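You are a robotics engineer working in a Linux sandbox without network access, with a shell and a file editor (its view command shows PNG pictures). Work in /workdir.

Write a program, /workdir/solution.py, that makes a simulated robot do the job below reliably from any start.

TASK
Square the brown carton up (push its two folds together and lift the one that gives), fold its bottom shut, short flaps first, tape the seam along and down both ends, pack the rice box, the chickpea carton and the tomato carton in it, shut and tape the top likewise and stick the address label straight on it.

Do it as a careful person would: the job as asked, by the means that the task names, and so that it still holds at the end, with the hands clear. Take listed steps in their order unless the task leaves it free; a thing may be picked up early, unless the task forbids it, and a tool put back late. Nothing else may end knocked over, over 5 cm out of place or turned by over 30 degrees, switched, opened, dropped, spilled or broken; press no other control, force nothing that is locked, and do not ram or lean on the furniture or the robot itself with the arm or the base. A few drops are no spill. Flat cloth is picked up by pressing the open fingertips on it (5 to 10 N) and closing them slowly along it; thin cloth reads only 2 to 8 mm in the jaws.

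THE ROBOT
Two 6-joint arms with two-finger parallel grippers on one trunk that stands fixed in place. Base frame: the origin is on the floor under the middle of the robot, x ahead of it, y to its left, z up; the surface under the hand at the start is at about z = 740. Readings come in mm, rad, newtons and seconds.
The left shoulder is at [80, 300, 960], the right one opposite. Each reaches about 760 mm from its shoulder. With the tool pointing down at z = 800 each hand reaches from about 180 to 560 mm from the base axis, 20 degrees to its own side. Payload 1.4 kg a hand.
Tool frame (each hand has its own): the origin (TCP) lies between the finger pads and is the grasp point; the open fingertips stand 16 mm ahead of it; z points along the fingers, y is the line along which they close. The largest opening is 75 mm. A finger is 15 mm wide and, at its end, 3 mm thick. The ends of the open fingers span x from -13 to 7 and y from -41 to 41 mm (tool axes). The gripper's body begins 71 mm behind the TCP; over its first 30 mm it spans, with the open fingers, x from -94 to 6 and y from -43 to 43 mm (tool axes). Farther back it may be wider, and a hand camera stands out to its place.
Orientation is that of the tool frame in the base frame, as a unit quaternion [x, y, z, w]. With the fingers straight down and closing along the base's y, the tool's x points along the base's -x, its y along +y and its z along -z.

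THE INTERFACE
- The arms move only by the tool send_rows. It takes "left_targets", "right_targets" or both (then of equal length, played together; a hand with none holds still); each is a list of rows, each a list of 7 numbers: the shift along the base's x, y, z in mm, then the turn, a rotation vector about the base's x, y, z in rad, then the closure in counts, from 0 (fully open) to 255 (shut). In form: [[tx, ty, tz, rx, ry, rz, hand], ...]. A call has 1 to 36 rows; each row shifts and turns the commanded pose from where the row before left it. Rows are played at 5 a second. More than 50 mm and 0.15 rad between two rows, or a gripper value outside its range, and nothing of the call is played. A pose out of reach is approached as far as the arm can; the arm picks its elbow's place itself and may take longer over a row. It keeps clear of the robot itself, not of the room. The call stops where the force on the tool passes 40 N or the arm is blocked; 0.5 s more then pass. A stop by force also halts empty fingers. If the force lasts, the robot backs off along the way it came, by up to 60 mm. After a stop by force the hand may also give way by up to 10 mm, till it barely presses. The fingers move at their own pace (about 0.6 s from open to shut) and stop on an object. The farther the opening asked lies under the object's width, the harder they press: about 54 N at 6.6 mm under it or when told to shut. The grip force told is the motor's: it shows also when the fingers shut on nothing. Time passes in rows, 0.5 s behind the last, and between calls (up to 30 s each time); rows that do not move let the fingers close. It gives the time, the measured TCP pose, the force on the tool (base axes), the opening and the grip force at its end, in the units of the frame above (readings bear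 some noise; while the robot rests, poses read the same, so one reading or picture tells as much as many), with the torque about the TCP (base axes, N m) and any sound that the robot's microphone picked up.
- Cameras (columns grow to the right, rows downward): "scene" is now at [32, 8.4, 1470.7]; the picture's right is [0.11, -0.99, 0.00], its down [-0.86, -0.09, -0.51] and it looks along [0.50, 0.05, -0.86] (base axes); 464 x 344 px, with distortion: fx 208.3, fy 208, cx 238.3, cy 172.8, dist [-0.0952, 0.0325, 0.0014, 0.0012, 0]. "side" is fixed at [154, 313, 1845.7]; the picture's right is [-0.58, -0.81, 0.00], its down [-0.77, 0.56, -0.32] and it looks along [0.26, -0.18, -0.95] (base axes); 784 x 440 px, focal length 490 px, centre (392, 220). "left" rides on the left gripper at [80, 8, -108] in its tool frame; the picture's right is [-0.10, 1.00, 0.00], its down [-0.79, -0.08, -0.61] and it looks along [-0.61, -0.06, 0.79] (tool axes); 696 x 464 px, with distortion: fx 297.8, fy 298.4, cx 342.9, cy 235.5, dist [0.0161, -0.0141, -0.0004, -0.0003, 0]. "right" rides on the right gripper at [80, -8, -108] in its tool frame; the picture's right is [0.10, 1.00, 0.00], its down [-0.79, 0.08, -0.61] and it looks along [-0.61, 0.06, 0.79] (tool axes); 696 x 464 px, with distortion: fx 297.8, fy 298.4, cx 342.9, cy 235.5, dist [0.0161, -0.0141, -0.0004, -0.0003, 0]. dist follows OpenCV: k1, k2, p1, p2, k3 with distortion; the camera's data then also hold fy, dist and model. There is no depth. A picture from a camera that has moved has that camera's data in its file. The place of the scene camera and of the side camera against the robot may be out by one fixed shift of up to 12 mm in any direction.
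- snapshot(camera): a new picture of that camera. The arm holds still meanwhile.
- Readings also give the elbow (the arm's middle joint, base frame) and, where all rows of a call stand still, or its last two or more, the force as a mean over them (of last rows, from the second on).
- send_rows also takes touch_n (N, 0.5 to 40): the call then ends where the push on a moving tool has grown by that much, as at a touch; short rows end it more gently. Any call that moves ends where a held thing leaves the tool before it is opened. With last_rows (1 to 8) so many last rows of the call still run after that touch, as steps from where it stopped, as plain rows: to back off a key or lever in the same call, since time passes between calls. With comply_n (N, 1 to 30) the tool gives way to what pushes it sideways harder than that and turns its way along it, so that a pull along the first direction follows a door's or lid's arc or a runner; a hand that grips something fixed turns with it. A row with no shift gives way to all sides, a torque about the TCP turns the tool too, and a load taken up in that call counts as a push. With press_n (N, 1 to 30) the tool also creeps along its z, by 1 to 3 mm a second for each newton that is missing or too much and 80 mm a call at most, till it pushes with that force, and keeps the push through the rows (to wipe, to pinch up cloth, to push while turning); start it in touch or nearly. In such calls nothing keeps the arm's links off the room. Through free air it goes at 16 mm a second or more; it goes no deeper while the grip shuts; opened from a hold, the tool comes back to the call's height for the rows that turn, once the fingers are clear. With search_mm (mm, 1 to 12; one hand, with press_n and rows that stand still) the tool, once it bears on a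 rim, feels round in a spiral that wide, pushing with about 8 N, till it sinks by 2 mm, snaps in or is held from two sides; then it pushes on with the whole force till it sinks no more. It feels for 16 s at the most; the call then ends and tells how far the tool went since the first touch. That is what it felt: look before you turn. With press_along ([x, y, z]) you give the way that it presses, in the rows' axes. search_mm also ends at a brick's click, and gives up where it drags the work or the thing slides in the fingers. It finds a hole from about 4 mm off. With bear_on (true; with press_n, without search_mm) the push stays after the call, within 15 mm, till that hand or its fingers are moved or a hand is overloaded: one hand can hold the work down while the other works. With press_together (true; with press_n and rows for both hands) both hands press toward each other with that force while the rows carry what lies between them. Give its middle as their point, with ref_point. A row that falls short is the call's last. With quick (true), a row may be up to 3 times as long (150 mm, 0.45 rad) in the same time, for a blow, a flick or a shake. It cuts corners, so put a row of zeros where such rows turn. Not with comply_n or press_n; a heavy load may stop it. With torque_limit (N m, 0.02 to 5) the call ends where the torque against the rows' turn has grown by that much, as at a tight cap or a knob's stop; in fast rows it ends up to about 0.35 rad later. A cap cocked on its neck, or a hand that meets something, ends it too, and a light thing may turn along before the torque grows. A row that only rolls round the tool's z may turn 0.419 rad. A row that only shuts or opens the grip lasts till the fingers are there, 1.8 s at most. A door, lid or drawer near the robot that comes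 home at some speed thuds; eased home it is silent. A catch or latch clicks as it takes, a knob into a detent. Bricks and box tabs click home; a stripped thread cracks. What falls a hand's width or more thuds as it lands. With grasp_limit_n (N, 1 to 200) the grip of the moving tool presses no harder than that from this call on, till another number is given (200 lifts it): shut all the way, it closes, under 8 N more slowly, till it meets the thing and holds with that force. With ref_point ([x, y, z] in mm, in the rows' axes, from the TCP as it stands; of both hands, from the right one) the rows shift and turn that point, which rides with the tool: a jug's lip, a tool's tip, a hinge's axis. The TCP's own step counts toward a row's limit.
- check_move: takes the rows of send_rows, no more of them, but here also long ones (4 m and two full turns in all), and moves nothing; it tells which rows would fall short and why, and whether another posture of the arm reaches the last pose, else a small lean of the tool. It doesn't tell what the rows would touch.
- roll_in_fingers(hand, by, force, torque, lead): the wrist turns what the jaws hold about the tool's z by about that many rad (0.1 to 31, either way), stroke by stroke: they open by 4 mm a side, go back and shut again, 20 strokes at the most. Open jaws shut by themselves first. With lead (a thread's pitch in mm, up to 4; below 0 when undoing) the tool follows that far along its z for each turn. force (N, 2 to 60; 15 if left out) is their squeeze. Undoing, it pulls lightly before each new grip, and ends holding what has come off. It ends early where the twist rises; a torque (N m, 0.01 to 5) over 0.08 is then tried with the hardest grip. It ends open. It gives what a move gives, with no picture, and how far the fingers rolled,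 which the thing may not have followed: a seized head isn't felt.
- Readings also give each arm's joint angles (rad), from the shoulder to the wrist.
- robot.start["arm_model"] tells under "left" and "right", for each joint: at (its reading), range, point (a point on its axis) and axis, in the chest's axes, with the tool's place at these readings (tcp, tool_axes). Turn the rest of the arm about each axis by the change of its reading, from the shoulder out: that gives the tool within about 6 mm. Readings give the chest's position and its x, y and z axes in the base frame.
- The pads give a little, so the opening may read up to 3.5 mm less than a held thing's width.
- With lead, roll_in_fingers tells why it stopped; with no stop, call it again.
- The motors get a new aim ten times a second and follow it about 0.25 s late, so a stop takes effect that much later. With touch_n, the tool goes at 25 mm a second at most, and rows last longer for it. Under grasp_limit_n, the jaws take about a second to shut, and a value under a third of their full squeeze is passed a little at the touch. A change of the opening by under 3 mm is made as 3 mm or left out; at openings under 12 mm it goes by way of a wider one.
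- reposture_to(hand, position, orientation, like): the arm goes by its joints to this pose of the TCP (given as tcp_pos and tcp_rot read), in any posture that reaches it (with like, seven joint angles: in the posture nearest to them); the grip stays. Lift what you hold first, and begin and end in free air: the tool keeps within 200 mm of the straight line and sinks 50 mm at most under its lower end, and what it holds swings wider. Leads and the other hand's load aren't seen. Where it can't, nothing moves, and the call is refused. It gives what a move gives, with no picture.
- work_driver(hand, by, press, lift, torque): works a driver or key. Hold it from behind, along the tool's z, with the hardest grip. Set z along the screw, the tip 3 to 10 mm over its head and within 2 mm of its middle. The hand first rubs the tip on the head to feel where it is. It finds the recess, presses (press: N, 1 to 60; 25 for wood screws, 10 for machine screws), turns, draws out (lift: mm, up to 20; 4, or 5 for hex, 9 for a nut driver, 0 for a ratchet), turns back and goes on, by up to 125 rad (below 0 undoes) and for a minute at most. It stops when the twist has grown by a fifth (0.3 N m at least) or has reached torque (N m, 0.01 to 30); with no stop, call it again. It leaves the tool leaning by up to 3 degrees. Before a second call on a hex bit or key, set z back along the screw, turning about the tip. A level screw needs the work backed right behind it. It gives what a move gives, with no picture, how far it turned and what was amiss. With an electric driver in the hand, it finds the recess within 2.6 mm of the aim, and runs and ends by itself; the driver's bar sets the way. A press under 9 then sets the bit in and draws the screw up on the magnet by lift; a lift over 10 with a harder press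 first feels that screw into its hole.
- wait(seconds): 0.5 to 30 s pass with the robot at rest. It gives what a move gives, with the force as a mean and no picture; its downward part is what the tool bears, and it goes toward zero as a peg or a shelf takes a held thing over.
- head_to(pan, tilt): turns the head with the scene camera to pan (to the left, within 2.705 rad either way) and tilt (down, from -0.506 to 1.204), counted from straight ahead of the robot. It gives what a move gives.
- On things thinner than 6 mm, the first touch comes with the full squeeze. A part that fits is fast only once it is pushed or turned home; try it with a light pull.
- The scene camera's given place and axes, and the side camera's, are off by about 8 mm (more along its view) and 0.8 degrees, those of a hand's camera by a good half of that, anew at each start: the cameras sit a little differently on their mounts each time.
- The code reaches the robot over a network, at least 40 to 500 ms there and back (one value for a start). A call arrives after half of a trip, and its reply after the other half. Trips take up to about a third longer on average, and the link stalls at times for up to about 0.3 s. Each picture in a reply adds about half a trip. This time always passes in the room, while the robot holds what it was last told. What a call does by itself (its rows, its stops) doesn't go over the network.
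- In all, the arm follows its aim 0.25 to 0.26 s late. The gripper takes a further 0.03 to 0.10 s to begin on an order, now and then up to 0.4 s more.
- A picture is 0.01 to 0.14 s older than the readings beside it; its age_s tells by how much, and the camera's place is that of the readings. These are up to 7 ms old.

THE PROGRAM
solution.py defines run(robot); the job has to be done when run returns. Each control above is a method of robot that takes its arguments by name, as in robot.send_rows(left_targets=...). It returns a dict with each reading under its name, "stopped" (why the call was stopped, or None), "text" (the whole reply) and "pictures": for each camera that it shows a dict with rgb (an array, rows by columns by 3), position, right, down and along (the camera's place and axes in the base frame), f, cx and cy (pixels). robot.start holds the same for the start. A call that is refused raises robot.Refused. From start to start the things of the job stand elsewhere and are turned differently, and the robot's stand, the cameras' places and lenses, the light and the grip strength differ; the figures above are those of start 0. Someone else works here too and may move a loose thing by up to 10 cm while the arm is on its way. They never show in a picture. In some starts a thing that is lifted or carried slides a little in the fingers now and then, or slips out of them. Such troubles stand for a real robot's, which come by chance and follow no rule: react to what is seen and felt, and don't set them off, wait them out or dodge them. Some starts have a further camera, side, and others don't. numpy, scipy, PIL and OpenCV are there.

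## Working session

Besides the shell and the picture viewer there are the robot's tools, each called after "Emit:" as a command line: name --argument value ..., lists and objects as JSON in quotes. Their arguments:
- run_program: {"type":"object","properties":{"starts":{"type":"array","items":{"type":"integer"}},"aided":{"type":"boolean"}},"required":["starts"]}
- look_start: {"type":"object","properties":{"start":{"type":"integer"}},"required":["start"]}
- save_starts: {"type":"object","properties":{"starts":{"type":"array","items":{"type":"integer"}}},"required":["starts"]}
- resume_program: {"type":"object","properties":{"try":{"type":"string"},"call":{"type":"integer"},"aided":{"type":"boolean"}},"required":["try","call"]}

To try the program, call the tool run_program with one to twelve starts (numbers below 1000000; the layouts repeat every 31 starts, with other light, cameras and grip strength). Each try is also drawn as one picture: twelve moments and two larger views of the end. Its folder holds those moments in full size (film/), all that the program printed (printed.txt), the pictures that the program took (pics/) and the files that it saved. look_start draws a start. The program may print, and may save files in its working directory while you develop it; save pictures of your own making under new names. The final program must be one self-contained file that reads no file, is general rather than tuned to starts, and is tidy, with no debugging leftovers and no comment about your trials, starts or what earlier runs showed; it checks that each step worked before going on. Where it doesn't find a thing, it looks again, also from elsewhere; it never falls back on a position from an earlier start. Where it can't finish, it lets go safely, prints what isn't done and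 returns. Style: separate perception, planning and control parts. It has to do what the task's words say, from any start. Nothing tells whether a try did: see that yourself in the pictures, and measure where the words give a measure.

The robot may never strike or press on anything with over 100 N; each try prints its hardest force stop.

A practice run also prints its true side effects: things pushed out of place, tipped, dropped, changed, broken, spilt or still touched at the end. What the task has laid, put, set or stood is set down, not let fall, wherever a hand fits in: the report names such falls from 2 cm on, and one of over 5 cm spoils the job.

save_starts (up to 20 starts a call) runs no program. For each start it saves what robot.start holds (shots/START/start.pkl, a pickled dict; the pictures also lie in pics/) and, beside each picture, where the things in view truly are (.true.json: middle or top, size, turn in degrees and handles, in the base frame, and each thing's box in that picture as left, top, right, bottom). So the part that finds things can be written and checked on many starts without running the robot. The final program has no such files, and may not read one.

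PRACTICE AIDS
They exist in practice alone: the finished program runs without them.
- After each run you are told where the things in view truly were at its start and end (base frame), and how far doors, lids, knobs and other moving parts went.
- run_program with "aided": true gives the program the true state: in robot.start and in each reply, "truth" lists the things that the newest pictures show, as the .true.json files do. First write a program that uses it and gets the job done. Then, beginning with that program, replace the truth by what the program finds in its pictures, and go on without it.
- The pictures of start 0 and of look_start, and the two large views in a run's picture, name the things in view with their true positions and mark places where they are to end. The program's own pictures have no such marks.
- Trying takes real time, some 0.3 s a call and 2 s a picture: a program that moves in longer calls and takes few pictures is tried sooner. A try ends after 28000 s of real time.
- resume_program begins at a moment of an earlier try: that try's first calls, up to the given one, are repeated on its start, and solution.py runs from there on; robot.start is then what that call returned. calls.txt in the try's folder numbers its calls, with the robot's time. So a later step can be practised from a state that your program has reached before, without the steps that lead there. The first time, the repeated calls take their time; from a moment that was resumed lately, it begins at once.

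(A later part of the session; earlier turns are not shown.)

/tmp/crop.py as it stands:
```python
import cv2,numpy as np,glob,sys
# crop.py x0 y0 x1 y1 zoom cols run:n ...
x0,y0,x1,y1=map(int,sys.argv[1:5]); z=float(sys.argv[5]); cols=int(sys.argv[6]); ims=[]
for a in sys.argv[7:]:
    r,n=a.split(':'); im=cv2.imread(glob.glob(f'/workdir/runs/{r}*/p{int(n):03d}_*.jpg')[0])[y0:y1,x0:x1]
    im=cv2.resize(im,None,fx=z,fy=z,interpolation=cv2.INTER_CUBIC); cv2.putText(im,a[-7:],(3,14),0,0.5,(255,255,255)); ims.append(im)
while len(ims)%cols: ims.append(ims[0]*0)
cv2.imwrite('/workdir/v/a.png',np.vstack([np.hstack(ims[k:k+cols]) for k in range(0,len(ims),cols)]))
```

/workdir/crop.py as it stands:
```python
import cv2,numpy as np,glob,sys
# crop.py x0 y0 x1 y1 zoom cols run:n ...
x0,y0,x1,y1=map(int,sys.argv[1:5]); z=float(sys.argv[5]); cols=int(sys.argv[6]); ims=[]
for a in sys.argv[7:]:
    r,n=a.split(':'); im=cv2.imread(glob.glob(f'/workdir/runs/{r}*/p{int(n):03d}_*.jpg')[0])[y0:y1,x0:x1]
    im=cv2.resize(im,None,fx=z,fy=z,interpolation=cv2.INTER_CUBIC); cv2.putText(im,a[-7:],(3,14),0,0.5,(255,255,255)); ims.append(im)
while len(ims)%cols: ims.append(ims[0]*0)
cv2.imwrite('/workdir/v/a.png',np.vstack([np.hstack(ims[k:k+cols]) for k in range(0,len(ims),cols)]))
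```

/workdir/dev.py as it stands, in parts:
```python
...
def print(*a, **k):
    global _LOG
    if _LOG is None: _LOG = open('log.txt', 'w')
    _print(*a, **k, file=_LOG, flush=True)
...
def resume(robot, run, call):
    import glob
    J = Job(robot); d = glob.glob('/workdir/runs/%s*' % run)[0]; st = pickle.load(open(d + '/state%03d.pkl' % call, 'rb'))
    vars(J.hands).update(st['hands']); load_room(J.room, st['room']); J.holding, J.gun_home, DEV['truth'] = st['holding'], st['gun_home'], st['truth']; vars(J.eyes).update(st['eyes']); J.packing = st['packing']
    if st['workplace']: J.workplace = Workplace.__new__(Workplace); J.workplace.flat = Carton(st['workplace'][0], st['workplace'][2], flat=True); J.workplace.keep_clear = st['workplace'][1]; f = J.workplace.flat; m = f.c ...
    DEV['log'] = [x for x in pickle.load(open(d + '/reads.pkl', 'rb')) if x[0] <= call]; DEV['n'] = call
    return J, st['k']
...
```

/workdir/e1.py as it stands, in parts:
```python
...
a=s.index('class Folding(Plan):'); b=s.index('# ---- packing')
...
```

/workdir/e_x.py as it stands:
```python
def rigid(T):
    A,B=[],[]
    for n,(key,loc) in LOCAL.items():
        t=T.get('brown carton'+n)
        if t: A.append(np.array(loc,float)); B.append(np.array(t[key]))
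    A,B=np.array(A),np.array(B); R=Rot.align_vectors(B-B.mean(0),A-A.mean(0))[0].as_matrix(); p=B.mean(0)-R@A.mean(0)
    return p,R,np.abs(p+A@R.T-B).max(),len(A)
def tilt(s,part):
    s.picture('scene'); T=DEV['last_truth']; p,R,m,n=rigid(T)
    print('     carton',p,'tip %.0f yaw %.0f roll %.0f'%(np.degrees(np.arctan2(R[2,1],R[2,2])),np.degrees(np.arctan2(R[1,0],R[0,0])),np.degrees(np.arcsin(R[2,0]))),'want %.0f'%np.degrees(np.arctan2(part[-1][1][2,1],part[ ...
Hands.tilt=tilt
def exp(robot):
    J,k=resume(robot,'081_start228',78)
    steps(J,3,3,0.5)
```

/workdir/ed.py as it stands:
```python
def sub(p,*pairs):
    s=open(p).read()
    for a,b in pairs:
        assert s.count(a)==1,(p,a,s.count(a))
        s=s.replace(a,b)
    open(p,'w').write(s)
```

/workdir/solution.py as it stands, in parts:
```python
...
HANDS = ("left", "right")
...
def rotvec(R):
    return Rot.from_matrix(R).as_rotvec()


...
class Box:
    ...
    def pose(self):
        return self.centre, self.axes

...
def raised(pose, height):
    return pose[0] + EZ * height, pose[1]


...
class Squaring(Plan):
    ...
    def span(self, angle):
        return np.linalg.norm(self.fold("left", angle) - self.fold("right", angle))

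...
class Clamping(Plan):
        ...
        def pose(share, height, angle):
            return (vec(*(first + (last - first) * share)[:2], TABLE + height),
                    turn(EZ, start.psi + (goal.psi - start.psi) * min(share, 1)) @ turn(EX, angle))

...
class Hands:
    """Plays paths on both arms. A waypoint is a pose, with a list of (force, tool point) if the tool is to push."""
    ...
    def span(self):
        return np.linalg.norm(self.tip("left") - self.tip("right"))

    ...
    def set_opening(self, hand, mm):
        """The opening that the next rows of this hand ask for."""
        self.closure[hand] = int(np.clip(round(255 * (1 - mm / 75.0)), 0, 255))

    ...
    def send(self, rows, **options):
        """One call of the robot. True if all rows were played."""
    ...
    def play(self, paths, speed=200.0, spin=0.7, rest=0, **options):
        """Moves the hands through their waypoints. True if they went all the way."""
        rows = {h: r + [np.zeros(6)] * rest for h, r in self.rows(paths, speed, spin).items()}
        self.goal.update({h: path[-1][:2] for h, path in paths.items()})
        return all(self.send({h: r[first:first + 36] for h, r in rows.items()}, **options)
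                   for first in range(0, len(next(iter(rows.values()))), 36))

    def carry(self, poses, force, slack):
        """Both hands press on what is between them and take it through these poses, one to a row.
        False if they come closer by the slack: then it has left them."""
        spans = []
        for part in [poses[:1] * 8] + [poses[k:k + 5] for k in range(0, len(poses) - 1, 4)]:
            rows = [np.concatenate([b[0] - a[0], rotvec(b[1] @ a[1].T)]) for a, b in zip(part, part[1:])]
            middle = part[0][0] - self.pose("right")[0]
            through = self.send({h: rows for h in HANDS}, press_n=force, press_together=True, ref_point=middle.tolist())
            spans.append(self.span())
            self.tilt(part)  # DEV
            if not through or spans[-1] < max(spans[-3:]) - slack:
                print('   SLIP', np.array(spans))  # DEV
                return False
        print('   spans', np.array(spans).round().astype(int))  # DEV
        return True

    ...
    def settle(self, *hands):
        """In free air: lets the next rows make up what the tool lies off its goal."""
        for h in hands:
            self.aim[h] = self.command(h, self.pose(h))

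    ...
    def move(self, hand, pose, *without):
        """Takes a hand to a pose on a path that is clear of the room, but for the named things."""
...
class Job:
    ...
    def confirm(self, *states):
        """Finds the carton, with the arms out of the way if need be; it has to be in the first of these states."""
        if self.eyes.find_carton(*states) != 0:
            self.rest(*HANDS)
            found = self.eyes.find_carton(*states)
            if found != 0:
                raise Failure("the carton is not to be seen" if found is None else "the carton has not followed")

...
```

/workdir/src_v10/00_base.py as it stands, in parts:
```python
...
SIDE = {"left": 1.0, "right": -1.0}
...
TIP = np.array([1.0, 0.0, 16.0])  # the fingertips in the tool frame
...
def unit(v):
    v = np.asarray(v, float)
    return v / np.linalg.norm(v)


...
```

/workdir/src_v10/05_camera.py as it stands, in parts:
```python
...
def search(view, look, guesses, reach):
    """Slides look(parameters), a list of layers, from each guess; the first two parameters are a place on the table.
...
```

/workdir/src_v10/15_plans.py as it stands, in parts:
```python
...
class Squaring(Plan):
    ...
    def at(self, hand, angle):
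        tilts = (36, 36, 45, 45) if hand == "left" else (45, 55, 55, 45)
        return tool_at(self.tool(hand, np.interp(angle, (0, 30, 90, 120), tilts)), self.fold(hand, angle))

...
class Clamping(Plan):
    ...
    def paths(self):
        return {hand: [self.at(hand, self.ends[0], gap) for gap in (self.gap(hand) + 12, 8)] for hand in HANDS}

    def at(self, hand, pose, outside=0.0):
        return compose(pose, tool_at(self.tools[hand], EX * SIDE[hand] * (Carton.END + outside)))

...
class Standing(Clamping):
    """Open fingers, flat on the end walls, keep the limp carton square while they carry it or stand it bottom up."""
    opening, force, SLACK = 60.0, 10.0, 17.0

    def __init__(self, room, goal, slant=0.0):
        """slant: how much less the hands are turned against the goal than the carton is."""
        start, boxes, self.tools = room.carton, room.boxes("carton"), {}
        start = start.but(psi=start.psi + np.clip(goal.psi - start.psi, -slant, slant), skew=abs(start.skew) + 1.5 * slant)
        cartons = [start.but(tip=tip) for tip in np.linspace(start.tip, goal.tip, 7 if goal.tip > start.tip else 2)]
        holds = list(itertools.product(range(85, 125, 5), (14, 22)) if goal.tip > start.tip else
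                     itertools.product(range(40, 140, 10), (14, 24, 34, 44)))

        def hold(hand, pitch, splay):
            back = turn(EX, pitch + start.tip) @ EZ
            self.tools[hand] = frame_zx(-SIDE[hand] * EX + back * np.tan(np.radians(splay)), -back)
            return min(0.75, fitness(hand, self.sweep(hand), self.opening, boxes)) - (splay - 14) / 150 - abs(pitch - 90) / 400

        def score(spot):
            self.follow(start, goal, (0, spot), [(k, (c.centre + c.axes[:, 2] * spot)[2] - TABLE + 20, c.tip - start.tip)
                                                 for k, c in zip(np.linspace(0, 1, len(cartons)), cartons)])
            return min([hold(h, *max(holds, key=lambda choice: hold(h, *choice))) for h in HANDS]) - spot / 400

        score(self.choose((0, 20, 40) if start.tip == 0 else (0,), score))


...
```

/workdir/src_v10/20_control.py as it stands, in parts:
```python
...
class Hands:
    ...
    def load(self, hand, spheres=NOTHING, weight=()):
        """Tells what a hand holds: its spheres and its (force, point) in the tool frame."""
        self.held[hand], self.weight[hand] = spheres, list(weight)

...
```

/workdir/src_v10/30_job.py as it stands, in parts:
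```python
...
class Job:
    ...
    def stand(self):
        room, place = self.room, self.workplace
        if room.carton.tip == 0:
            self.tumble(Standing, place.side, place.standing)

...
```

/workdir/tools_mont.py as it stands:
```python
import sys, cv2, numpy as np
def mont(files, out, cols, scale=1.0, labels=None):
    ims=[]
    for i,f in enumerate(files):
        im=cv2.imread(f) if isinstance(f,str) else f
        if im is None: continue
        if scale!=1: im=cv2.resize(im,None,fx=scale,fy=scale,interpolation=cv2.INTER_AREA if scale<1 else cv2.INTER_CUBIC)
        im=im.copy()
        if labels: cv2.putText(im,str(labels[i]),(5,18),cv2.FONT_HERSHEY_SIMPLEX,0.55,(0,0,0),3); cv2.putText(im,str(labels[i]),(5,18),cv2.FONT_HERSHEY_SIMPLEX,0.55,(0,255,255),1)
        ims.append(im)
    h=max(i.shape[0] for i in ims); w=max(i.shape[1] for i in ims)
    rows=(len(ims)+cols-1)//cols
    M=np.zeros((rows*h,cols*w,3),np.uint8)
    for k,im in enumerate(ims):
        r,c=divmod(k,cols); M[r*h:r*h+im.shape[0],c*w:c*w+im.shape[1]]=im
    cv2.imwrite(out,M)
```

```bash
cd /workdir; d=$(ls -d runs/082*); cut -c1-220 $d/log.txt | grep -v "^ *[0-9]* picture" | head -30; ls $d
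```

```text
=== MARK 78 step 3 stand it bottom up t 156
    plan Standing 0.66
 79 t164.3 | l [468 189 829] e[-4.6 -0.6 3.1] r[0 0 0] F[1 1 0] o60.2 
 80 t168.4 | r [458 -193 830] e[2. 0.6 1.2] r[0 0 0] F[0 -1 2] o60.0 
   moved=False tip 0 [468.2  11.7] 87.9 skew 10  (4969 0.76 0.83) (4969 0.76 0.83) ERR [ 0.2 16.9] -1.4 miss 22 bbf=0 btf=0 bw=105 fbf=0 ftf=0 lbf=0 ltf=0 lw=74 rbf=0
 82 t170.5 | l [467 159 829] e[1.9 1.1 1.1] r[0 0 0] F[0 -1 -1] o60.2 | r [460 -134 830] e[-2. -1.1 1.3] r[0 0 0] F[-2 -1 1] o60.0 
 83 t172.6 | l [471 147 831] e[0. 0. 0.] r[0 0 0] F[-1 9 -1] o60.0 | r [461 -122 831] e[0. 0. 0.] r[0 0 0] F[-1 -9 2] o60.0 
     carton [472.3  14.7 828.5] tip 0 yaw 89 roll 0 want 0 h 828.0 miss 1 11 [array([117.5,  -1.9,   1.1]), array([-121.4,    4.7,    1.6])] bbf=0 btf=0 bw=90 fbf=0 ftf=0 lbf=0 ltf=0 lw=89 rbf=0 rtf=0
 85 t174.2 | l [472 146 858] e[0. 0. 0.] r[0 0 0] F[0 10 -1] o60.2 | r [464 -122 858] e[0. 0. 0.] r[0 0 0] F[1 -10 -2] o60.0 
     carton [475.   14.  854.6] tip 5 yaw 90 roll 0 want 5 h 859.0 miss 1 10 [array([116.9,  -1.5,   1.6]), array([-121.7,    5.1,    1.5])] bbf=0 btf=0 bw=89 fbf=0 ftf=0 lbf=0 ltf=0 lw=90 rbf=0
 87 t175.8 | l [462 144 892] e[0. 0. 0.] r[0 0 0] F[-2 11 0] o60.2 | r [458 -125 892] e[0. 0. 0.] r[0 0 0] F[1 -10 -1] o60.0 
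     carton [465.5  10.9 888. ] tip 25 yaw 90 roll 0 want 25 h 896.0 miss 1 11 [array([117.7,  -1.5,   1.4]), array([-121.4,    4.1,   -0.2])] bbf=0 btf=0 bw=90 fbf=0 lbf=0 ltf=0 lw=89 rbf=0 rtf=0 rw=89
 89 t177.5 | l [449 137 915] e[0. 0. 0.] r[0 0 0] F[1 2 -1] o60.2 | r [444 -124 916] e[0. 0. 0.] r[0 0 0] F[0 -1 -2] o60.0 
     carton [494.7  14.2 904.2] tip 61 yaw 106 roll 1 want 45 h 918.0 miss 21 11 [array([115.5,   9.9,  -8.4]), array([-105.5,   47.3,  -65. ])] bbf=0 bw=108 fbf=0 ftf=1 lbf=0 ltf=0 lw=71 rbf=0 rtf=0 rw=71
 91 t179.1 | l [438 119 920] e[0. 0. 0.] r[0 0 0] F[0 1 1] o60.2 | r [435 -112 924] e[0. 0. 0.] r[0 0 0] F[-1 0 1] o60.0 
     carton [488.3   2.9 876.3] tip 91 yaw 111 roll -0 want 65 h 919.0 miss 31 11 [array([111.8,  38.6, -10.8]), array([-74.8,  40. , -85.4])] bbf=0 btf=0 bw=123 fbf=0 ftf=0 lbf=0 ltf=0 lw=57 rbf=0 rw=57
   SLIP [239.  238.7 239.1 231.2 200.9]
 93 t181.4 | l [439 194 920] e[-0. -2.1 1. ] r[0 0 0] F[0 0 2] o60.2 | r [434 -187 924] e[-0.3 1.9 -0.5] r[0 1 0] F[0 0 1] o60.0 
     faces 0 0.63 -0.0 0.0
     faces 90 0.51 0.01 0.0
   C=1 tip 90 [492.7   2.2] 124.6 skew 33  (3261 0.59 0.33) (3999 0.76 0.95) (4014 0.77 0.96) ERR [ 3.3 -1.3] 12.6 miss 42 bbf=0 btf=0 bw=123 fbf=0 ftf=0 lbf=0 ltf=0 lw=57 rbf=0 rw=57
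 95 t186.1 | l [135 565 990] e[1.  0.8 -1.5] r[0 0 0] F[0 2 0] o60.2 
 96 t190.4 | r [135 -565 990] e[0.1 4. -1.6] r[0 0 0] F[0 -1 1] o60.0 
     faces 0 0.63 0.0 0.01
     faces 90 0.52 0.01 0.0
   C=1 tip 90 [492.8   2.3] 124.9 skew 34  (3165 0.57 0.34) (4015 0.77 0.95) (4027 0.77 0.93)  
!!! Dropped('the carton has left the hands')
!!!         ~~~^^^^^^^
  File "solution.py", line 2737, in exp
    steps(J,3,3,0.5)
calls.txt
film
film.png
log.txt
p081_scene.jpg
p081_scene.pkl
p084_scene.jpg
p084_scene.pkl
p086_scene.jpg
p086_scene.pkl
p088_scene.jpg
p088_scene.pkl
p090_scene.jpg
p090_scene.pkl
p092_scene.jpg
p092_scene.pkl
p094_scene.jpg
p094_scene.pkl
p097_scene.jpg
p097_scene.pkl
pics
printed.txt
reads.pkl
solution.py
state078.pkl
```

```bash
cd /workdir; python3 crop.py 110 60 370 260 2.2 2 082:84 082:86 082:88 082:90
```

```text
(no output)
```

View /workdir/v/a.png

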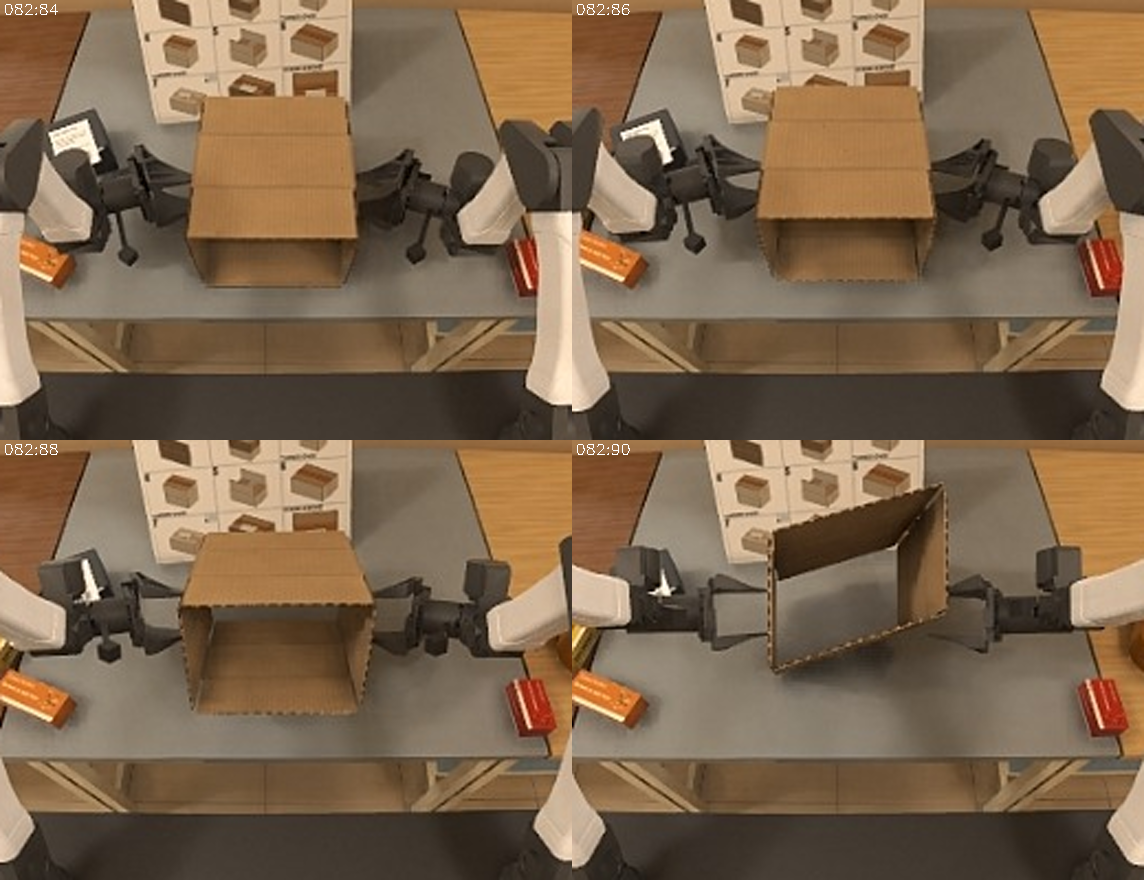

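```bash
cd /workdir; python3 - <<'P'
s=open('e_x.py').read()
s=s.replace('def exp(robot):','''def carry(self, poses, force, slack):
    spans = []
    for part in [poses[:1] * 8] + [poses[k:k + 2] for k in range(0, len(poses) - 1, 1)]:
        rows = [np.concatenate([b[0] - a[0], rotvec(b[1] @ a[1].T)]) for a, b in zip(part, part[1:])]
        middle = part[0][0] - self.pose("right")[0]
        through = self.send({h: rows for h in HANDS}, press_n=force, press_together=True, ref_point=middle.tolist())
        spans.append(self.span())
        self.tilt(part)
        if not through or spans[-1] < max(spans[-3:]) - slack: raise SystemExit
    raise SystemExit
Hands.carry=carry
def exp(robot):''')
open('e_y.py','w').write(s)
P
cat src/*.py dev.py e_y.py > solution.py
```

```text
(no output)
```

Emit:
resume_program --try "081_start228" --call 78 --aided true

```text
start 228: the program ran to its end; ended at 185 s after 30 calls; force stops 0; side effects: none; picture: runs/083_start228/film.png
truly, at the start (base frame, mm): brown carton middle [470.0, 98.0, 742.0], turned -111.0 degrees; rice box middle [381.0, 443.0, 760.0], turned -113.0 degrees; brown carton inside top [428.0, 114.0, 828.0], turned -111.0 degrees; chickpea carton middle [451.0, 305.0, 761.0], turned -19.0 degrees; tomato carton middle [362.0, -436.0, 759.0], turned -179.0 degrees; address label middle [592.0, 394.0, 815.0], turned -65.0 degrees; brown carton back bottom flap middle [322.0, -28.0, 752.0], turned to 0.0 degrees (shut 90.0, open 0.0); brown carton right bottom flap middle [313.0, -62.0, 745.0], turned to -0.0 degrees (shut 90.0, open 0.0); brown carton back wall middle [410.0, -61.0, 752.0], turned to 178.0 degrees (shut 90.0, open 0.0); brown carton left bottom flap middle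 [398.0, 163.0, 749.0], turned to 0.0 degrees (shut 90.0, open 0.0); brown carton front bottom flap middle [382.0, 131.0, 742.0], turned to 0.0 degrees (shut 90.0, open 0.0); brown carton back top flap middle [498.0, -94.0, 752.0], turned to 0.0 degrees (shut 90.0, open 0.0); brown carton left wall middle [482.0, 131.0, 749.0], turned to 2.0 degrees (shut 90.0, open 0.0); brown carton front top flap middle [557.0, 66.0, 742.0], turned to 0.0 degrees (shut 90.0, open 0.0); brown carton left top flap middle [566.0, 100.0, 749.0], turned to 0.0 degrees (shut 90.0, open 0.0); red tape gun middle [493.0, -269.0, 769.0], turned -7.0 degrees
truly, at the end (base frame, mm): brown carton middle [427.0, -24.0, 876.0], turned -49.0 degrees; rice box middle [381.0, 443.0, 760.0], turned -113.0 degrees; brown carton inside top [493.0, 33.0, 921.0], turned -49.0 degrees; chickpea carton middle [522.0, 539.0, 761.0], turned -13.0 degrees; tomato carton middle [362.0, -436.0, 759.0], turned -179.0 degrees; address label middle [592.0, 394.0, 815.0], turned -65.0 degrees; brown carton left bottom flap middle [431.0, 93.0, 966.0], turned to 0.0 degrees (shut 90.0, open 0.0); brown carton left wall middle [431.0, 93.0, 876.0], turned to 65.2 degrees (shut 90.0, open 0.0); brown carton front bottom flap middle [427.0, -24.0, 970.0], turned to 0.0 degrees (shut 90.0, open 0.0); brown carton left top flap middle [431.0, 93.0, 787.0], turned to -0.0 degrees (shut 90.0, open 0.0); brown carton right wall middle [590.0, -92.0, 876.0], turned to 65.2 degrees (shut 90.0, open 0.0); brown carton right bottom flap middle [590.0, -92.0, 966.0], turned to -0.0 degrees (shut 90.0, open 0.0); brown carton front top flap middle [428.0, -24.0, 783.0], turned to 1.3 degrees (shut 90.0, open 0.0); brown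 carton back wall middle [593.0, 26.0, 876.0], turned to 114.8 degrees (shut 90.0, open 0.0); brown carton back bottom flap middle [593.0, 26.0, 970.0], turned to 0.0 degrees (shut 90.0, open 0.0); brown carton right top flap middle [589.0, -92.0, 787.0], turned to -0.0 degrees (shut 90.0, open 0.0)
truly, parts that move: brown carton back bottom flap turns from 90 (shut) to 0 (open) degrees: 0 at the start, 0 to 0 on the way, 0 at the end; brown carton right bottom flap turns from 90 (shut) to 0 (open) degrees: -0 at the start, -0 to -0 on the way, -0 at the end; brown carton back wall turns from 90 (shut) to 0 (open) degrees: 178 at the start, 89.7 to 178 on the way, 114.8 at the end; brown carton left bottom flap turns from 90 (shut) to 0 (open) degrees: 0 at the start, 0 to 0 on the way, 0 at the end; brown carton front bottom flap turns from 90 (shut) to 0 (open) degrees: 0 at the start, 0 to 0.1 on the way, 0 at the end; brown carton back top flap turns from 90 (shut) to 0 (open) degrees: 0 at the start, 0 to 0 on the way, 0 at the end; brown carton left wall turns from 90 (shut) to 0 (open) degrees: 2 at the start, 2 to 90.3 on the way, 65.2 at the end; brown carton front top flap turns from 90 (shut) to 0 (open) degrees: 0 at the start, 0 to 1.3 on the way, 1.3 at the end
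```

```bash
cd /workdir; d=$(ls -d runs/083*); grep -v "^ *[0-9]* picture" $d/log.txt | sed -E 's/e\[0. 0. 0.\] r\[0 0 0\] //g; s/ o60..//g; s/array//g; s/(bbf|btf|fbf|ftf|lbf|ltf|rbf|rtf)=0 ?//g' | cut -c1-200 | sed -n 6,48p
```

```text
 82 t170.2 | l [467 159 829] e[1.8 0.4 0.9] r[0 0 0] F[0 0 0] | r [460 -134 830] e[-2.7 -0.9 1.2] r[0 0 0] F[1 -1 1] 
 83 t172.3 | l [471 148 830] F[-2 10 1] | r [460 -122 830] F[0 -10  2] 
     carton [471.7  14.7 828.6] tip 0 yaw 89 roll 0 want 0 h 828.0 miss 1 12 [([117.7,  -2.9,   0.3]), ([-121.4,    4.9,    0.7])] bw=90 lw=90 rw=90
 85 t173.3 | l [472 148 833] F[1 8 -3] | r [462 -122 834] F[0 -9 -1] 
     carton [472.9  14.8 830.7] tip 0 yaw 90 roll 0 want 0 h 834.0 miss 1 12 [([117.4,  -3.2,   1.3]), ([-121.8,    5.1,    1.8])] bw=90 lw=89 rw=89
 87 t174.4 | l [473 147 837] F[0 10 -2] | r [462 -122 838] F[1 -9 -1] 
     carton [474.   14.5 835.5] tip 0 yaw 90 roll 0 want 0 h 838.0 miss 1 12 [([117.5,  -2.9,   0.7]), ([-121.5,    4.9,    1.3])] bw=89 lw=90 rw=90
 89 t175.5 | l [474 147 847] F[1 9 -2] | r [464 -122 847] F[1 -10 -2] 
     carton [474.9  14.2 844.8] tip 0 yaw 90 roll 0 want 0 h 848.0 miss 1 12 [([117.9,  -3.1,   1.4]), ([-121.4,    5. ,    1.6])] bw=89 lw=90 rw=90
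 91 t176.5 | l [471 146 858] F[0 10 -2] | r [464 -123 858] F[2 -9 -2] 
     carton [473.9  13.8 854.5] tip 5 yaw 90 roll 0 want 5 h 859.0 miss 1 12 [([117.1,  -2.7,   2.3]), ([-121.8,    5. ,    1.1])] bw=89 lw=90 rw=90
 93 t177.6 | l [469 146 869] F[0 10 -2] | r [462 -124 867] F[0 -10 -2] 
     carton [471.5  13.1 864.6] tip 10 yaw 90 roll 0 want 10 h 870.0 miss 1 11 [([117.6,  -2.5,   1.8]), ([-121.8,    4.8,    0.2])] bw=89 lw=90 rw=90
 95 t178.6 | l [467 145 879] F[0 12 -2] | r [460 -124 878] F[2 -10 -1] 
     carton [469.1  12.6 875. ] tip 15 yaw 90 roll 0 want 15 h 881.0 miss 0 11 [([117.4,  -3. ,   1.5]), ([-121.5,    5. ,   -0.6])] bw=90 lw=90 rw=90
 97 t179.6 | l [464 145 886] F[-1 9 -1] | r [458 -124 884] F[1 -11 -3] 
     carton [466.7  11.9 881.6] tip 19 yaw 90 roll 1 want 20 h 889.0 miss 1 11 [([117.7,  -2.6,   1.1]), ([-121.5,    4.5,   -0.5])] bw=90 lw=89 rw=89
 99 t180.7 | l [462 143 893] F[0 11 -2] | r [456 -126 892] F[2 -11 -1] 
     carton [464.5  10.6 888.8] tip 25 yaw 90 roll 0 want 25 h 896.0 miss 1 11 [([117.5,  -2.2,   1.6]), ([-121.5,    4.4,   -1.3])] bw=91 lw=89 rw=89
101 t181.7 | l [459 143 900] F[0 12 -1] | r [453 -126 900] F[1 -11 -3] 
     carton [461.   10.1 895.7] tip 30 yaw 90 roll 0 want 30 h 904.0 miss 2 11 [([118. ,  -2.9,   1.5]), ([-121.3,    4.4,   -1. ])] bw=91 lw=88 rw=88
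103 t182.7 | l [455 140 905] F[0 2 -1] | r [449 -125 905] F[1 -2 -2] 
     carton [496.8  16.6 906.6] tip 44 yaw 107 roll -1 want 35 h 909.0 miss 20 11 [([114.6,   1.3,  -6.6]), ([-108.1,   51.4,  -59.7])] bw=108 ftf=1 lw=71 rw=71
105 t183.9 | l [450 135 911] F[0 1 -1] | r [444 -121 913] F[0 -2 0] 
     carton [498.9  14.4 911.2] tip 53 yaw 109 roll -1 want 40 h 914.0 miss 27 11 [([114.3,   3.3,  -9.8]), ([-97.1,  50. , -71.5])] bw=114 ftf=1 lw=65 rw=65
107 t185.1 | l [448 130 917] F[1 -1 -1] | r [441 -117 920] F[-2 1 1] 
     carton [509.2   2.9 876.4] tip 90 yaw 124 roll 1 want 45 h 918.0 miss 25 11 [([126.2,  35. ,  13.3]), ([ -50.5,   41.1, -112.6])] bw=114 ftf=1 lw=65 rw=65
!!! .tumble(Standing, place.side, place.standing)
    ~~~~~~~~~~~^^^^^^^^^^^^^^^^^^^^^^^^^^^^^^^^^^^^^^
  File "solution.py", line 2134, in tumble
    self.transfer(planner, goal)
    ~~~~~~~~~~~~~^^^^^^^^^^^^^^^
  File "solution.py", line 2103, in transfer
    if H.carry([start, raised(start, 5)] + plan.way + [raised(end, k) for k in (4, 0, -2, -4)], plan.force, plan.SLACK):
       ~~~~~~~^^^^^^^^^^^^^^^^^^^^^^^^^^^^^^^^^^^^^^^^^^^^^^^^^^^^^^^^^^^^^^^^^^^^^^^^^^^^^^^^^^^^^^^^^^^^^^^^^^^^^^^^^
  File "solution.py", line 2743, in carry
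    if not through or spans[-1] < max(spans[-3:]) - slack: raise SystemExit
                                                           ^^^^^^^^^^^^^^^^
SystemExit
```

```bash
cd /workdir; python3 - <<'P'
s=open('e_x.py').read()
s=s.replace('def exp(robot):','''def carry(self, poses, force, slack):
    up=poses[:18]
    for force in FORCES:
        print('FORCE',force); spans = []
        way=up+up[-2::-1]
        for part in [way[:1] * 8] + [way[k:k + 5] for k in range(0, len(way) - 1, 4)]:
            rows = [np.concatenate([b[0] - a[0], rotvec(b[1] @ a[1].T)]) for a, b in zip(part, part[1:])]
            middle = part[0][0] - self.pose("right")[0]
            through = self.send({h: rows for h in HANDS}, press_n=force, press_together=True, ref_point=middle.tolist())
            spans.append(self.span())
            self.tilt(part)
            if not through or spans[-1] < max(spans[-3:]) - slack: raise SystemExit
    raise SystemExit
FORCES=[18,6,14]
Hands.carry=carry
def exp(robot):''')
open('e_y.py','w').write(s)
P
cat src/*.py dev.py e_y.py > solution.py
cat > show.sh <<'P'
d=$(ls -d /workdir/runs/$1*); grep -E "^FORCE|carton \[|SPLAY|SLIP|spans" $d/log.txt | sed -E 's/array//g; s/(bbf|btf|fbf|ftf|lbf|ltf|rbf|rtf)=0 ?//g; s/ +/ /g' | cut -c1-170
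P
chmod +x show.sh
```

```text
(no output)
```

Emit:
resume_program --try "081_start228" --call 78 --aided true

```text
start 228: the program ran to its end; ended at 177 s after 12 calls; force stops 0; side effects: kit carton left is still touched; kit carton front bottom is still touched; kit carton right bottom is still touched; picture: runs/084_start228/film.png
truly, at the start (base frame, mm): brown carton middle [470.0, 98.0, 742.0], turned -111.0 degrees; rice box middle [381.0, 443.0, 760.0], turned -113.0 degrees; brown carton inside top [428.0, 114.0, 828.0], turned -111.0 degrees; chickpea carton middle [451.0, 305.0, 761.0], turned -19.0 degrees; tomato carton middle [362.0, -436.0, 759.0], turned -179.0 degrees; address label middle [592.0, 394.0, 815.0], turned -65.0 degrees; brown carton back bottom flap middle [322.0, -28.0, 752.0], turned to 0.0 degrees (shut 90.0, open 0.0); brown carton right bottom flap middle [313.0, -62.0, 745.0], turned to -0.0 degrees (shut 90.0, open 0.0); brown carton back wall middle [410.0, -61.0, 752.0], turned to 178.0 degrees (shut 90.0, open 0.0); brown carton left bottom flap middle [398.0, 163.0, 749.0], turned to 0.0 degrees (shut 90.0, open 0.0); brown carton front bottom flap middle [382.0, 131.0, 742.0], turned to 0.0 degrees (shut 90.0, open 0.0); brown carton back top flap middle [498.0, -94.0, 752.0], turned to 0.0 degrees (shut 90.0, open 0.0); brown carton left wall middle [482.0, 131.0, 749.0], turned to 2.0 degrees (shut 90.0, open 0.0); brown carton front top flap middle [557.0, 66.0, 742.0], turned to 0.0 degrees (shut 90.0, open 0.0); brown carton left top flap middle [566.0, 100.0, 749.0], turned to 0.0 degrees (shut 90.0, open 0.0); red tape gun middle [493.0, -269.0, 769.0], turned -7.0 degrees
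truly, at the end (base frame, mm): brown carton middle [444.0, 24.0, 848.0], turned -53.0 degrees; rice box middle [381.0, 443.0, 760.0], turned -113.0 degrees; brown carton inside top [479.0, 50.0, 936.0], turned -53.0 degrees; chickpea carton middle [522.0, 539.0, 761.0], turned -13.0 degrees; tomato carton middle [362.0, -436.0, 759.0], turned -179.0 degrees; address label middle [592.0, 394.0, 815.0], turned -65.0 degrees; brown carton left wall middle [447.0, 118.0, 892.0], turned to 56.0 degrees (shut 90.0, open 0.0); brown carton left bottom flap middle [404.0, 86.0, 964.0], turned to 0.0 degrees (shut 90.0, open 0.0); brown carton left top flap middle [490.0, 151.0, 820.0], turned to 0.0 degrees (shut 90.0, open 0.0); brown carton front bottom flap middle [399.0, -10.0, 923.0], turned to -1.2 degrees (shut 90.0, open 0.0); brown carton right bottom flap middle [548.0, -108.0, 963.0], turned to 1.0 degrees (shut 90.0, open 0.0); brown carton right wall middle [592.0, -77.0, 891.0], turned to 56.0 degrees (shut 90.0, open 0.0); brown carton front top flap middle [490.0, 58.0, 774.0], turned to 2.7 degrees (shut 90.0, open 0.0); brown carton back bottom flap middle [549.0, -16.0, 1010.0], turned to 0.0 degrees (shut 90.0, open 0.0); brown carton back wall middle [594.0, 18.0, 934.0], turned to 124.0 degrees (shut 90.0, open 0.0); brown carton back top flap middle [639.0, 51.0, 859.0], turned to 0.0 degrees (shut 90.0, open 0.0)
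truly, parts that move: brown carton back bottom flap turns from 90 (shut) to 0 (open) degrees: 0 at the start, 0 to 0 on the way, 0 at the end; brown carton right bottom flap turns from 90 (shut) to 0 (open) degrees: -0 at the start, -0 to 1 on the way, 1 at the end; brown carton back wall turns from 90 (shut) to 0 (open) degrees: 178 at the start, 89.3 to 178 on the way, 124 at the end; brown carton left bottom flap turns from 90 (shut) to 0 (open) degrees: 0 at the start, 0 to 0 on the way, 0 at the end; brown carton front bottom flap turns from 90 (shut) to 0 (open) degrees: 0 at the start, -1.2 to 0.1 on the way, -1.2 at the end; brown carton back top flap turns from 90 (shut) to 0 (open) degrees: 0 at the start, 0 to 0 on the way, 0 at the end; brown carton left wall turns from 90 (shut) to 0 (open) degrees: 2 at the start, 2 to 90.7 on the way, 56 at the end; brown carton front top flap turns from 90 (shut) to 0 (open) degrees: 0 at the start, 0 to 2.7 on the way, 2.7 at the end
```

```bash
cd /workdir; ./show.sh 084
```

```text
FORCE 18
 carton [476.1 14.8 828.6] tip 0 yaw 90 roll 0 want 0 h 828.0 miss 1 12 [([115.9, -2.3, 0. ]), ([-120.1, 6. , 1.7])] bw=90 lw=89 rw=89
 carton [480. 13.5 853.4] tip 5 yaw 91 roll 1 want 5 h 859.0 miss 1 12 [([115.2, -2.2, 1.3]), ([-119.7, 6.1, 1.7])] bw=89 lw=90 rw=90
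 carton [473. 10.3 880.7] tip 24 yaw 93 roll 2 want 25 h 896.0 miss 2 11 [([115.9, -1.6, 0.9]), ([-119.7, 11.8, 0.7])] bw=91 lw=88 rw=88
 carton [517.4 19.8 889.7] tip 56 yaw 116 roll 7 want 45 h 918.0 miss 31 11 [([113.3, 15.8, -19.2]), ([-68.1, 89.9, -82. ])] bw=124 fbf=-1 ftf=2 lw=56 rbf=1 rw=56
 if not through or spans[-1] < max(spans[-3:]) - slack: raise SystemExit
```

```bash
cd /workdir; cat > t84.py <<'P'
from lib import *
import re,sys
for d in sorted(glob.glob('runs/07[6-9]*')+glob.glob('runs/081*')):
    t=open(d+'/log.txt').read(); m=re.search(r'step 3 stand.*?(?==== MARK|\Z)',t,re.S)
    if not m: continue
    L={x[0]:x for x in pickle.load(open(d+'/reads.pkl','rb'))}
    for part in m.group(0).split('plan Standing')[1:3]:
        sp=re.search(r'\n *(\d+) t[^\n]*\n *(SLIP|spans) \[(.*?)\]',part)
        if not sp: continue
        spans=[float(x) for x in sp.group(3).split()]; n=int(sp.group(1)); s=''
        if sp.group(2)=='spans' and len(spans)<8: continue
        o=L[n-len(spans)+1][1]
        P={h:(np.array(o[h+'_tcp_pos']),Rot.from_quat(o[h+'_tcp_rot']).as_matrix()) for h in HANDS}
        tip={h:P[h][0]+P[h][1]@TIP for h in HANDS}; line=unit(tip['left']-tip['right'])
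        for h in HANDS:
            Rm=P[h][1]; l=Rm.T@(line*-SIDE[h]); s+=' %s s%.0f p%.0f'%(h[0],np.degrees(np.arctan2(l[0],l[2])),np.degrees(np.arctan2(Rm[2,0],Rm[0,0])))
        print(d[5:8],d[14:],s,'z%.0f'%tip['left'][2],sp.group(2),np.round(spans).astype(int))
P
python3 t84.py
```

```text
076 200  l s15 p155 r s13 p155 z830 SLIP [252 250 250 250 245 241]
076 201  l s15 p150 r s13 p150 z829 spans [253 252 252 252 248 247 246 246]
076 202  l s15 p150 r s14 p149 z848 spans [249 249 249 248 248 248 248 248]
076 203  l s15 p151 r s13 p150 z829 spans [242 242 242 242 243 242 242 242]
076 204  l s14 p150 r s13 p150 z870 spans [247 246 246 247 247 247 247 246]
076 205  l s15 p150 r s13 p150 z850 spans [250 250 250 249 249 250 249 249]
076 206  l s-0 p-146 r s-1 p168 z842 SLIP [218 191]
076 207  l s16 p151 r s12 p150 z849 spans [252 250 250 250 251 250 250 250]
077 208  l s15 p150 r s13 p149 z829 spans [248 246 246 247 246 247 246 247]
077 209  l s15 p151 r s13 p150 z830 spans [246 245 246 247 246 247 246 246]
077 210  l s15 p161 r s13 p160 z829 spans [237 237 237 237 237 236 236 237]
077 211  l s15 p150 r s13 p150 z829 spans [242 241 242 242 241 241 241 241]
077 212  l s14 p150 r s14 p150 z831 spans [247 246 246 246 247 246 247 247]
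077 213  l s14 p151 r s14 p149 z849 spans [244 243 243 243 243 243 243 243]
077 214  l s16 p150 r s12 p150 z829 SLIP [248 247 247 236 212]
077 214  l s15 p150 r s13 p150 z849 SLIP [249 248 248 247 228]
077 215  l s14 p151 r s13 p150 z830 spans [252 251 251 250 251 251 251 251]
077 216  l s15 p156 r s13 p153 z867 spans [249 249 248 248 248 248 248 248]
077 217  l s14 p155 r s14 p155 z831 spans [246 246 245 245 245 245 245 246]
079 219  l s15 p151 r s13 p150 z830 spans [250 249 249 250 250 249 250 249]
079 220  l s14 p160 r s13 p160 z830 spans [241 240 240 240 241 241 241 241]
079 221  l s14 p154 r s14 p155 z829 spans [252 251 251 251 251 251 251 251]
079 222  l s14 p151 r s13 p150 z830 spans [243 243 242 243 243 244 243 243]
079 223  l s14 p150 r s14 p150 z829 spans [243 242 242 242 243 243 243 243]
079 224  l s14 p150 r s14 p150 z831 spans [240 239 239 240 240 239 239 239]
079 225  l s14 p150 r s13 p150 z829 spans [247 246 246 246 246 246 246 246]
079 226  l s13 p151 r s14 p150 z834 SLIP [254 253 253 249 229]
079 226  l s12 p150 r s14 p150 z835 spans [257 256 255 253 250 244 243 243]
079 235  l s15 p151 r s13 p150 z870 spans [247 246 246 246 246 246 247 247]
079 238  l s15 p152 r s13 p150 z830 spans [253 251 251 246 241 234 227 225]
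081 227  l s22 p164 r s24 p160 z847 SLIP [246 246 246 238 220]
081 227  l s22 p160 r s22 p150 z828 SLIP [247 246 242 228]
081 228  l s24 p170 r s22 p165 z828 SLIP [239 239 240 231 207]
081 229  l s24 p166 r s21 p165 z848 SLIP [250 250 250 244 229]
081 231  l s52 p159 r s10 p139 z844 SLIP [247 245 226]
081 231  l s25 p161 r s12 p164 z868 SLIP [246 245 239 227]
081 232  l s22 p170 r s24 p170 z829 SLIP [252 252 252 241 216]
081 233  l s25 p156 r s20 p148 z828 SLIP [250 250 244 230]
081 233  l s23 p166 r s21 p148 z829 SLIP [250 250 243 230]
081 234  l s22 p166 r s14 p165 z849 SLIP [243 243 244 235 204]
081 236  l s24 p160 r s21 p164 z847 SLIP [250 250 249 243 226]
081 236  l s23 p166 r s22 p154 z831 SLIP [251 250 244 229]
081 237  l s23 p149 r s25 p170 z868 SLIP [224 203]
081 249  l s24 p175 r s22 p170 z867 SLIP [245 245 244 240 222]
081 255  l s24 p155 r s21 p169 z870 SLIP [242 241 231 211]
081 255  l s23 p159 r s22 p170 z830 SLIP [243 242 241 224]
081 261  l s22 p170 r s23 p170 z828 SLIP [242 242 241 232 206]
```

```bash
cd /workdir; grep -n "def fitness" -A22 src/1*.py | head -50; grep -n "def margin" -A16 src/00_base.py; grep -n "def pushing" -A16 src/00_base.py; grep -n "class Plan" -A26 src/15_plans.py; cat ev.py | head -30
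```

```text
src/15_plans.py:5:def fitness(hand, poses, opening, boxes, held=NOTHING):
src/15_plans.py-6-    """1 for poses well within reach and clear of the boxes, 0 or less for those that are not."""
src/15_plans.py-7-    margin = reach(hand, poses) / 0.2
src/15_plans.py-8-    if margin <= 0:
src/15_plans.py-9-        return margin
src/15_plans.py-10-    return min(1.0, margin, clearance(spheres_at(hand, poses, opening, held), boxes) / 25)
src/15_plans.py-11-
src/15_plans.py-12-
src/15_plans.py-13-class Plan:
src/15_plans.py-14-    """fit: the lowest score among the choices made; the plan can be played if that is above zero.
src/15_plans.py-15-    A plan for the carton has paths for both hands, which begin in free air with the fingers at its opening."""
src/15_plans.py-16-    fit, opening = 1.0, 0.0
src/15_plans.py-17-
src/15_plans.py-18-    def choose(self, candidates, score):
src/15_plans.py-19-        top, choice = max(((score(c), c) for c in candidates), key=lambda pair: pair[0])
src/15_plans.py-20-        self.fit = min(self.fit, top)
src/15_plans.py-21-        return choice
src/15_plans.py-22-
src/15_plans.py-23-    def checked(self):
src/15_plans.py-24-        print('    plan', type(self).__name__, round(self.fit, 2))  # DEV
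src/15_plans.py-25-        if self.fit <= 0:
src/15_plans.py-26-            raise Failure("no way found for " + type(self).__name__.lower())
src/15_plans.py-27-        return self
99:    def margin(self, p, R):
100-        return self.solve(p, R)[1]
101-
102-    def links(self, q):
103-        """Tool position and orientation, elbow, fourth joint and wrist at joint angles (any leading shape)."""
104-        q = np.moveaxis(np.asarray(q, float), -1, 0)[..., None]
105-        r, t = np.cos(q[0]) * EX + np.sin(q[0]) * EY, np.cos(q[0]) * EY - np.sin(q[0]) * EX
106-        along = lambda angle: np.sin(angle) * r + np.cos(angle) * EZ
107-        elbow = self.base + 20 * r + self.UPPER * along(q[1])
108-        j4 = elbow + self.FORE * along(q[1] + q[2] - self.BEND)
109-        a, b = along(q[1] + q[2] + q[3]), along(q[1] + q[2] + q[3] + np.pi / 2)
110-        wrist = j4 + 74 * a
111-        z, c = np.sin(q[4]) * a - np.cos(q[4]) * t, np.cos(q[4]) * a + np.sin(q[4]) * t
112-        x, y = np.cos(q[5]) * b + np.sin(q[5]) * c, np.cos(q[5]) * c - np.sin(q[5]) * b
113-        return wrist + 166.3 * z + 44 * x, np.stack([x, y, z], -1), elbow, j4, wrist
114-
115-    def place(self, q):
122:    def pushing(self, p, R, loads):
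123-        """The pose to command so that the soft arm, at (p, R), exerts forces at points of the tool frame."""
124-        if not loads:
125-            return p, R
126-        q = self.solve(p, R)[0]
127-        ps, Rs = self.place(q + np.vstack([np.zeros(6), np.eye(6) * 1e-5]))
128-        torque = np.zeros(6)
129-        for force, local in loads:
130-            points = ps + Rs @ np.asarray(local, float)
131-            torque += (points[1:] - points[0]) @ force / 1e-2
132-        p1, R1 = self.place(q + torque / self.SPRING)
133-        return p + p1 - ps[0], R1 @ Rs[0].T @ R
13:class Plan:
14-    """fit: the lowest score among the choices made; the plan can be played if that is above zero.
15-    A plan for the carton has paths for both hands, which begin in free air with the fingers at its opening."""
16-    fit, opening = 1.0, 0.0
17-
18-    def choose(self, candidates, score):
19-        top, choice = max(((score(c), c) for c in candidates), key=lambda pair: pair[0])
20-        self.fit = min(self.fit, top)
21-        return choice
22-
23-    def checked(self):
24-        print('    plan', type(self).__name__, round(self.fit, 2))  # DEV
25-        if self.fit <= 0:
26-            raise Failure("no way found for " + type(self).__name__.lower())
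27-        return self
28-
29-
30-def fittest(plans, enough=0.7):
31-    """The first plan that fits well, or else the best."""
32-    tried = []
33-    for plan in plans:
34-        if plan.fit >= enough:
35-            return plan
36-        tried.append(plan)
37-    return max(tried, key=lambda plan: plan.fit)
38-
39-
import sys; sys.path.insert(0,'/workdir')
exec(open('/workdir/lib.py').read())
import pickle,builtins
class FH(Hands):
    def __init__(s,d,room):
        s.read=d['read']; s.room=room; s.held=d['held']; s.d=d
        class R: head_to=lambda *a,**k:None
        s.robot=R()
    def picture(s,cam): return s.d['pic']
def load_room(st):
    room=Room(); vars(room).update(st); room.poses=dict(room.poses); c=st['carton'] and dict(st['carton'])
    room.carton=c and Carton(c.pop('centre'),**c); return room
Eyes.count=lambda s:None
LAST={}
Eyes.told=lambda s,name,x,*a: LAST.update(x=np.array(x),a=[float(v) for v in a if np.isscalar(v)])
Eyes.told_carton=lambda s,*a: LAST.setdefault('fits',[]).append(a)
Eyes.told_roller=lambda s,*a:None
def eyes_at(run,n):
    d=pic(run,n); room=load_room(d['room']); E=Eyes(FH(d,room),room)
    sts=sorted(glob.glob(rundir(run)+'/state*.pkl')); st=pickle.load(open(sts[1],'rb'))
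    vars(E).update(st['eyes']); E.pan=0.0
    return E,d
def draw(view,solids,im=None,col=(0,255,0),z=1):
    if im is None: im=cv2.resize(np.clip(view.rgb[...,::-1],0,255).astype(np.uint8),None,fx=z,fy=z,interpolation=cv2.INTER_CUBIC)
    for s in solids: cv2.polylines(im,[cv2.convexHull(np.round((view.project(s)+0.5)*z-0.5).astype(np.int32))],True,col,1)
    return im
def evim(e,z=1): return cv2.resize(cv2.cvtColor((e*127+128).clip(0,255).astype(np.uint8),cv2.COLOR_GRAY2BGR),None,fx=z,fy=z,interpolation=cv2.INTER_NEAREST)
```

```bash
cd /workdir; python3 - <<'P'
from ed import sub
sub('src/15_plans.py',("holds = list(itertools.product(range(85, 125, 5), (14, 22)) if goal.tip > start.tip else","holds = list(itertools.product(range(85, 125, 5), self.SPLAYS) if goal.tip > start.tip else"),
("    opening, force, SLACK = 60.0, 10.0, 17.0\n","    opening, force, SLACK = 60.0, 10.0, 17.0\n    SPLAYS = (14,)\n"))
s=open('e_x.py').read()
s=s[:s.index('def exp(robot):')]+'''
def exp(robot):
    J,k=resume(robot,'081_start228',78); H=J.hands
    for splay in (9,14,17,20):
        Standing.SPLAYS=(splay,); print('SPLAY',splay)
        plan=Standing(J.room,J.workplace.standing); print('SPLAY fit',plan.fit)
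        for hand, path in plan.paths.items():
            H.set_opening(hand, plan.opening); H.move(hand, path[0])
        start,end=plan.ends; H.play(plan.paths,speed=60)
        up=[start,raised(start,5)]+plan.way[:-2]
        if not H.carry(up+up[-2::-1]+[raised(start,-3)],plan.force,plan.SLACK): return
        H.play({h: [plan.at(h, raised(start, -3), 6), plan.at(h, start, plan.OUTSIDE + 40)] for h in HANDS}, speed=40); H.settle(*HANDS)
        J.confirm()
'''
open('e_y.py','w').write(s)
P
cat src/*.py dev.py e_y.py > solution.py
```

```text
(no output)
```

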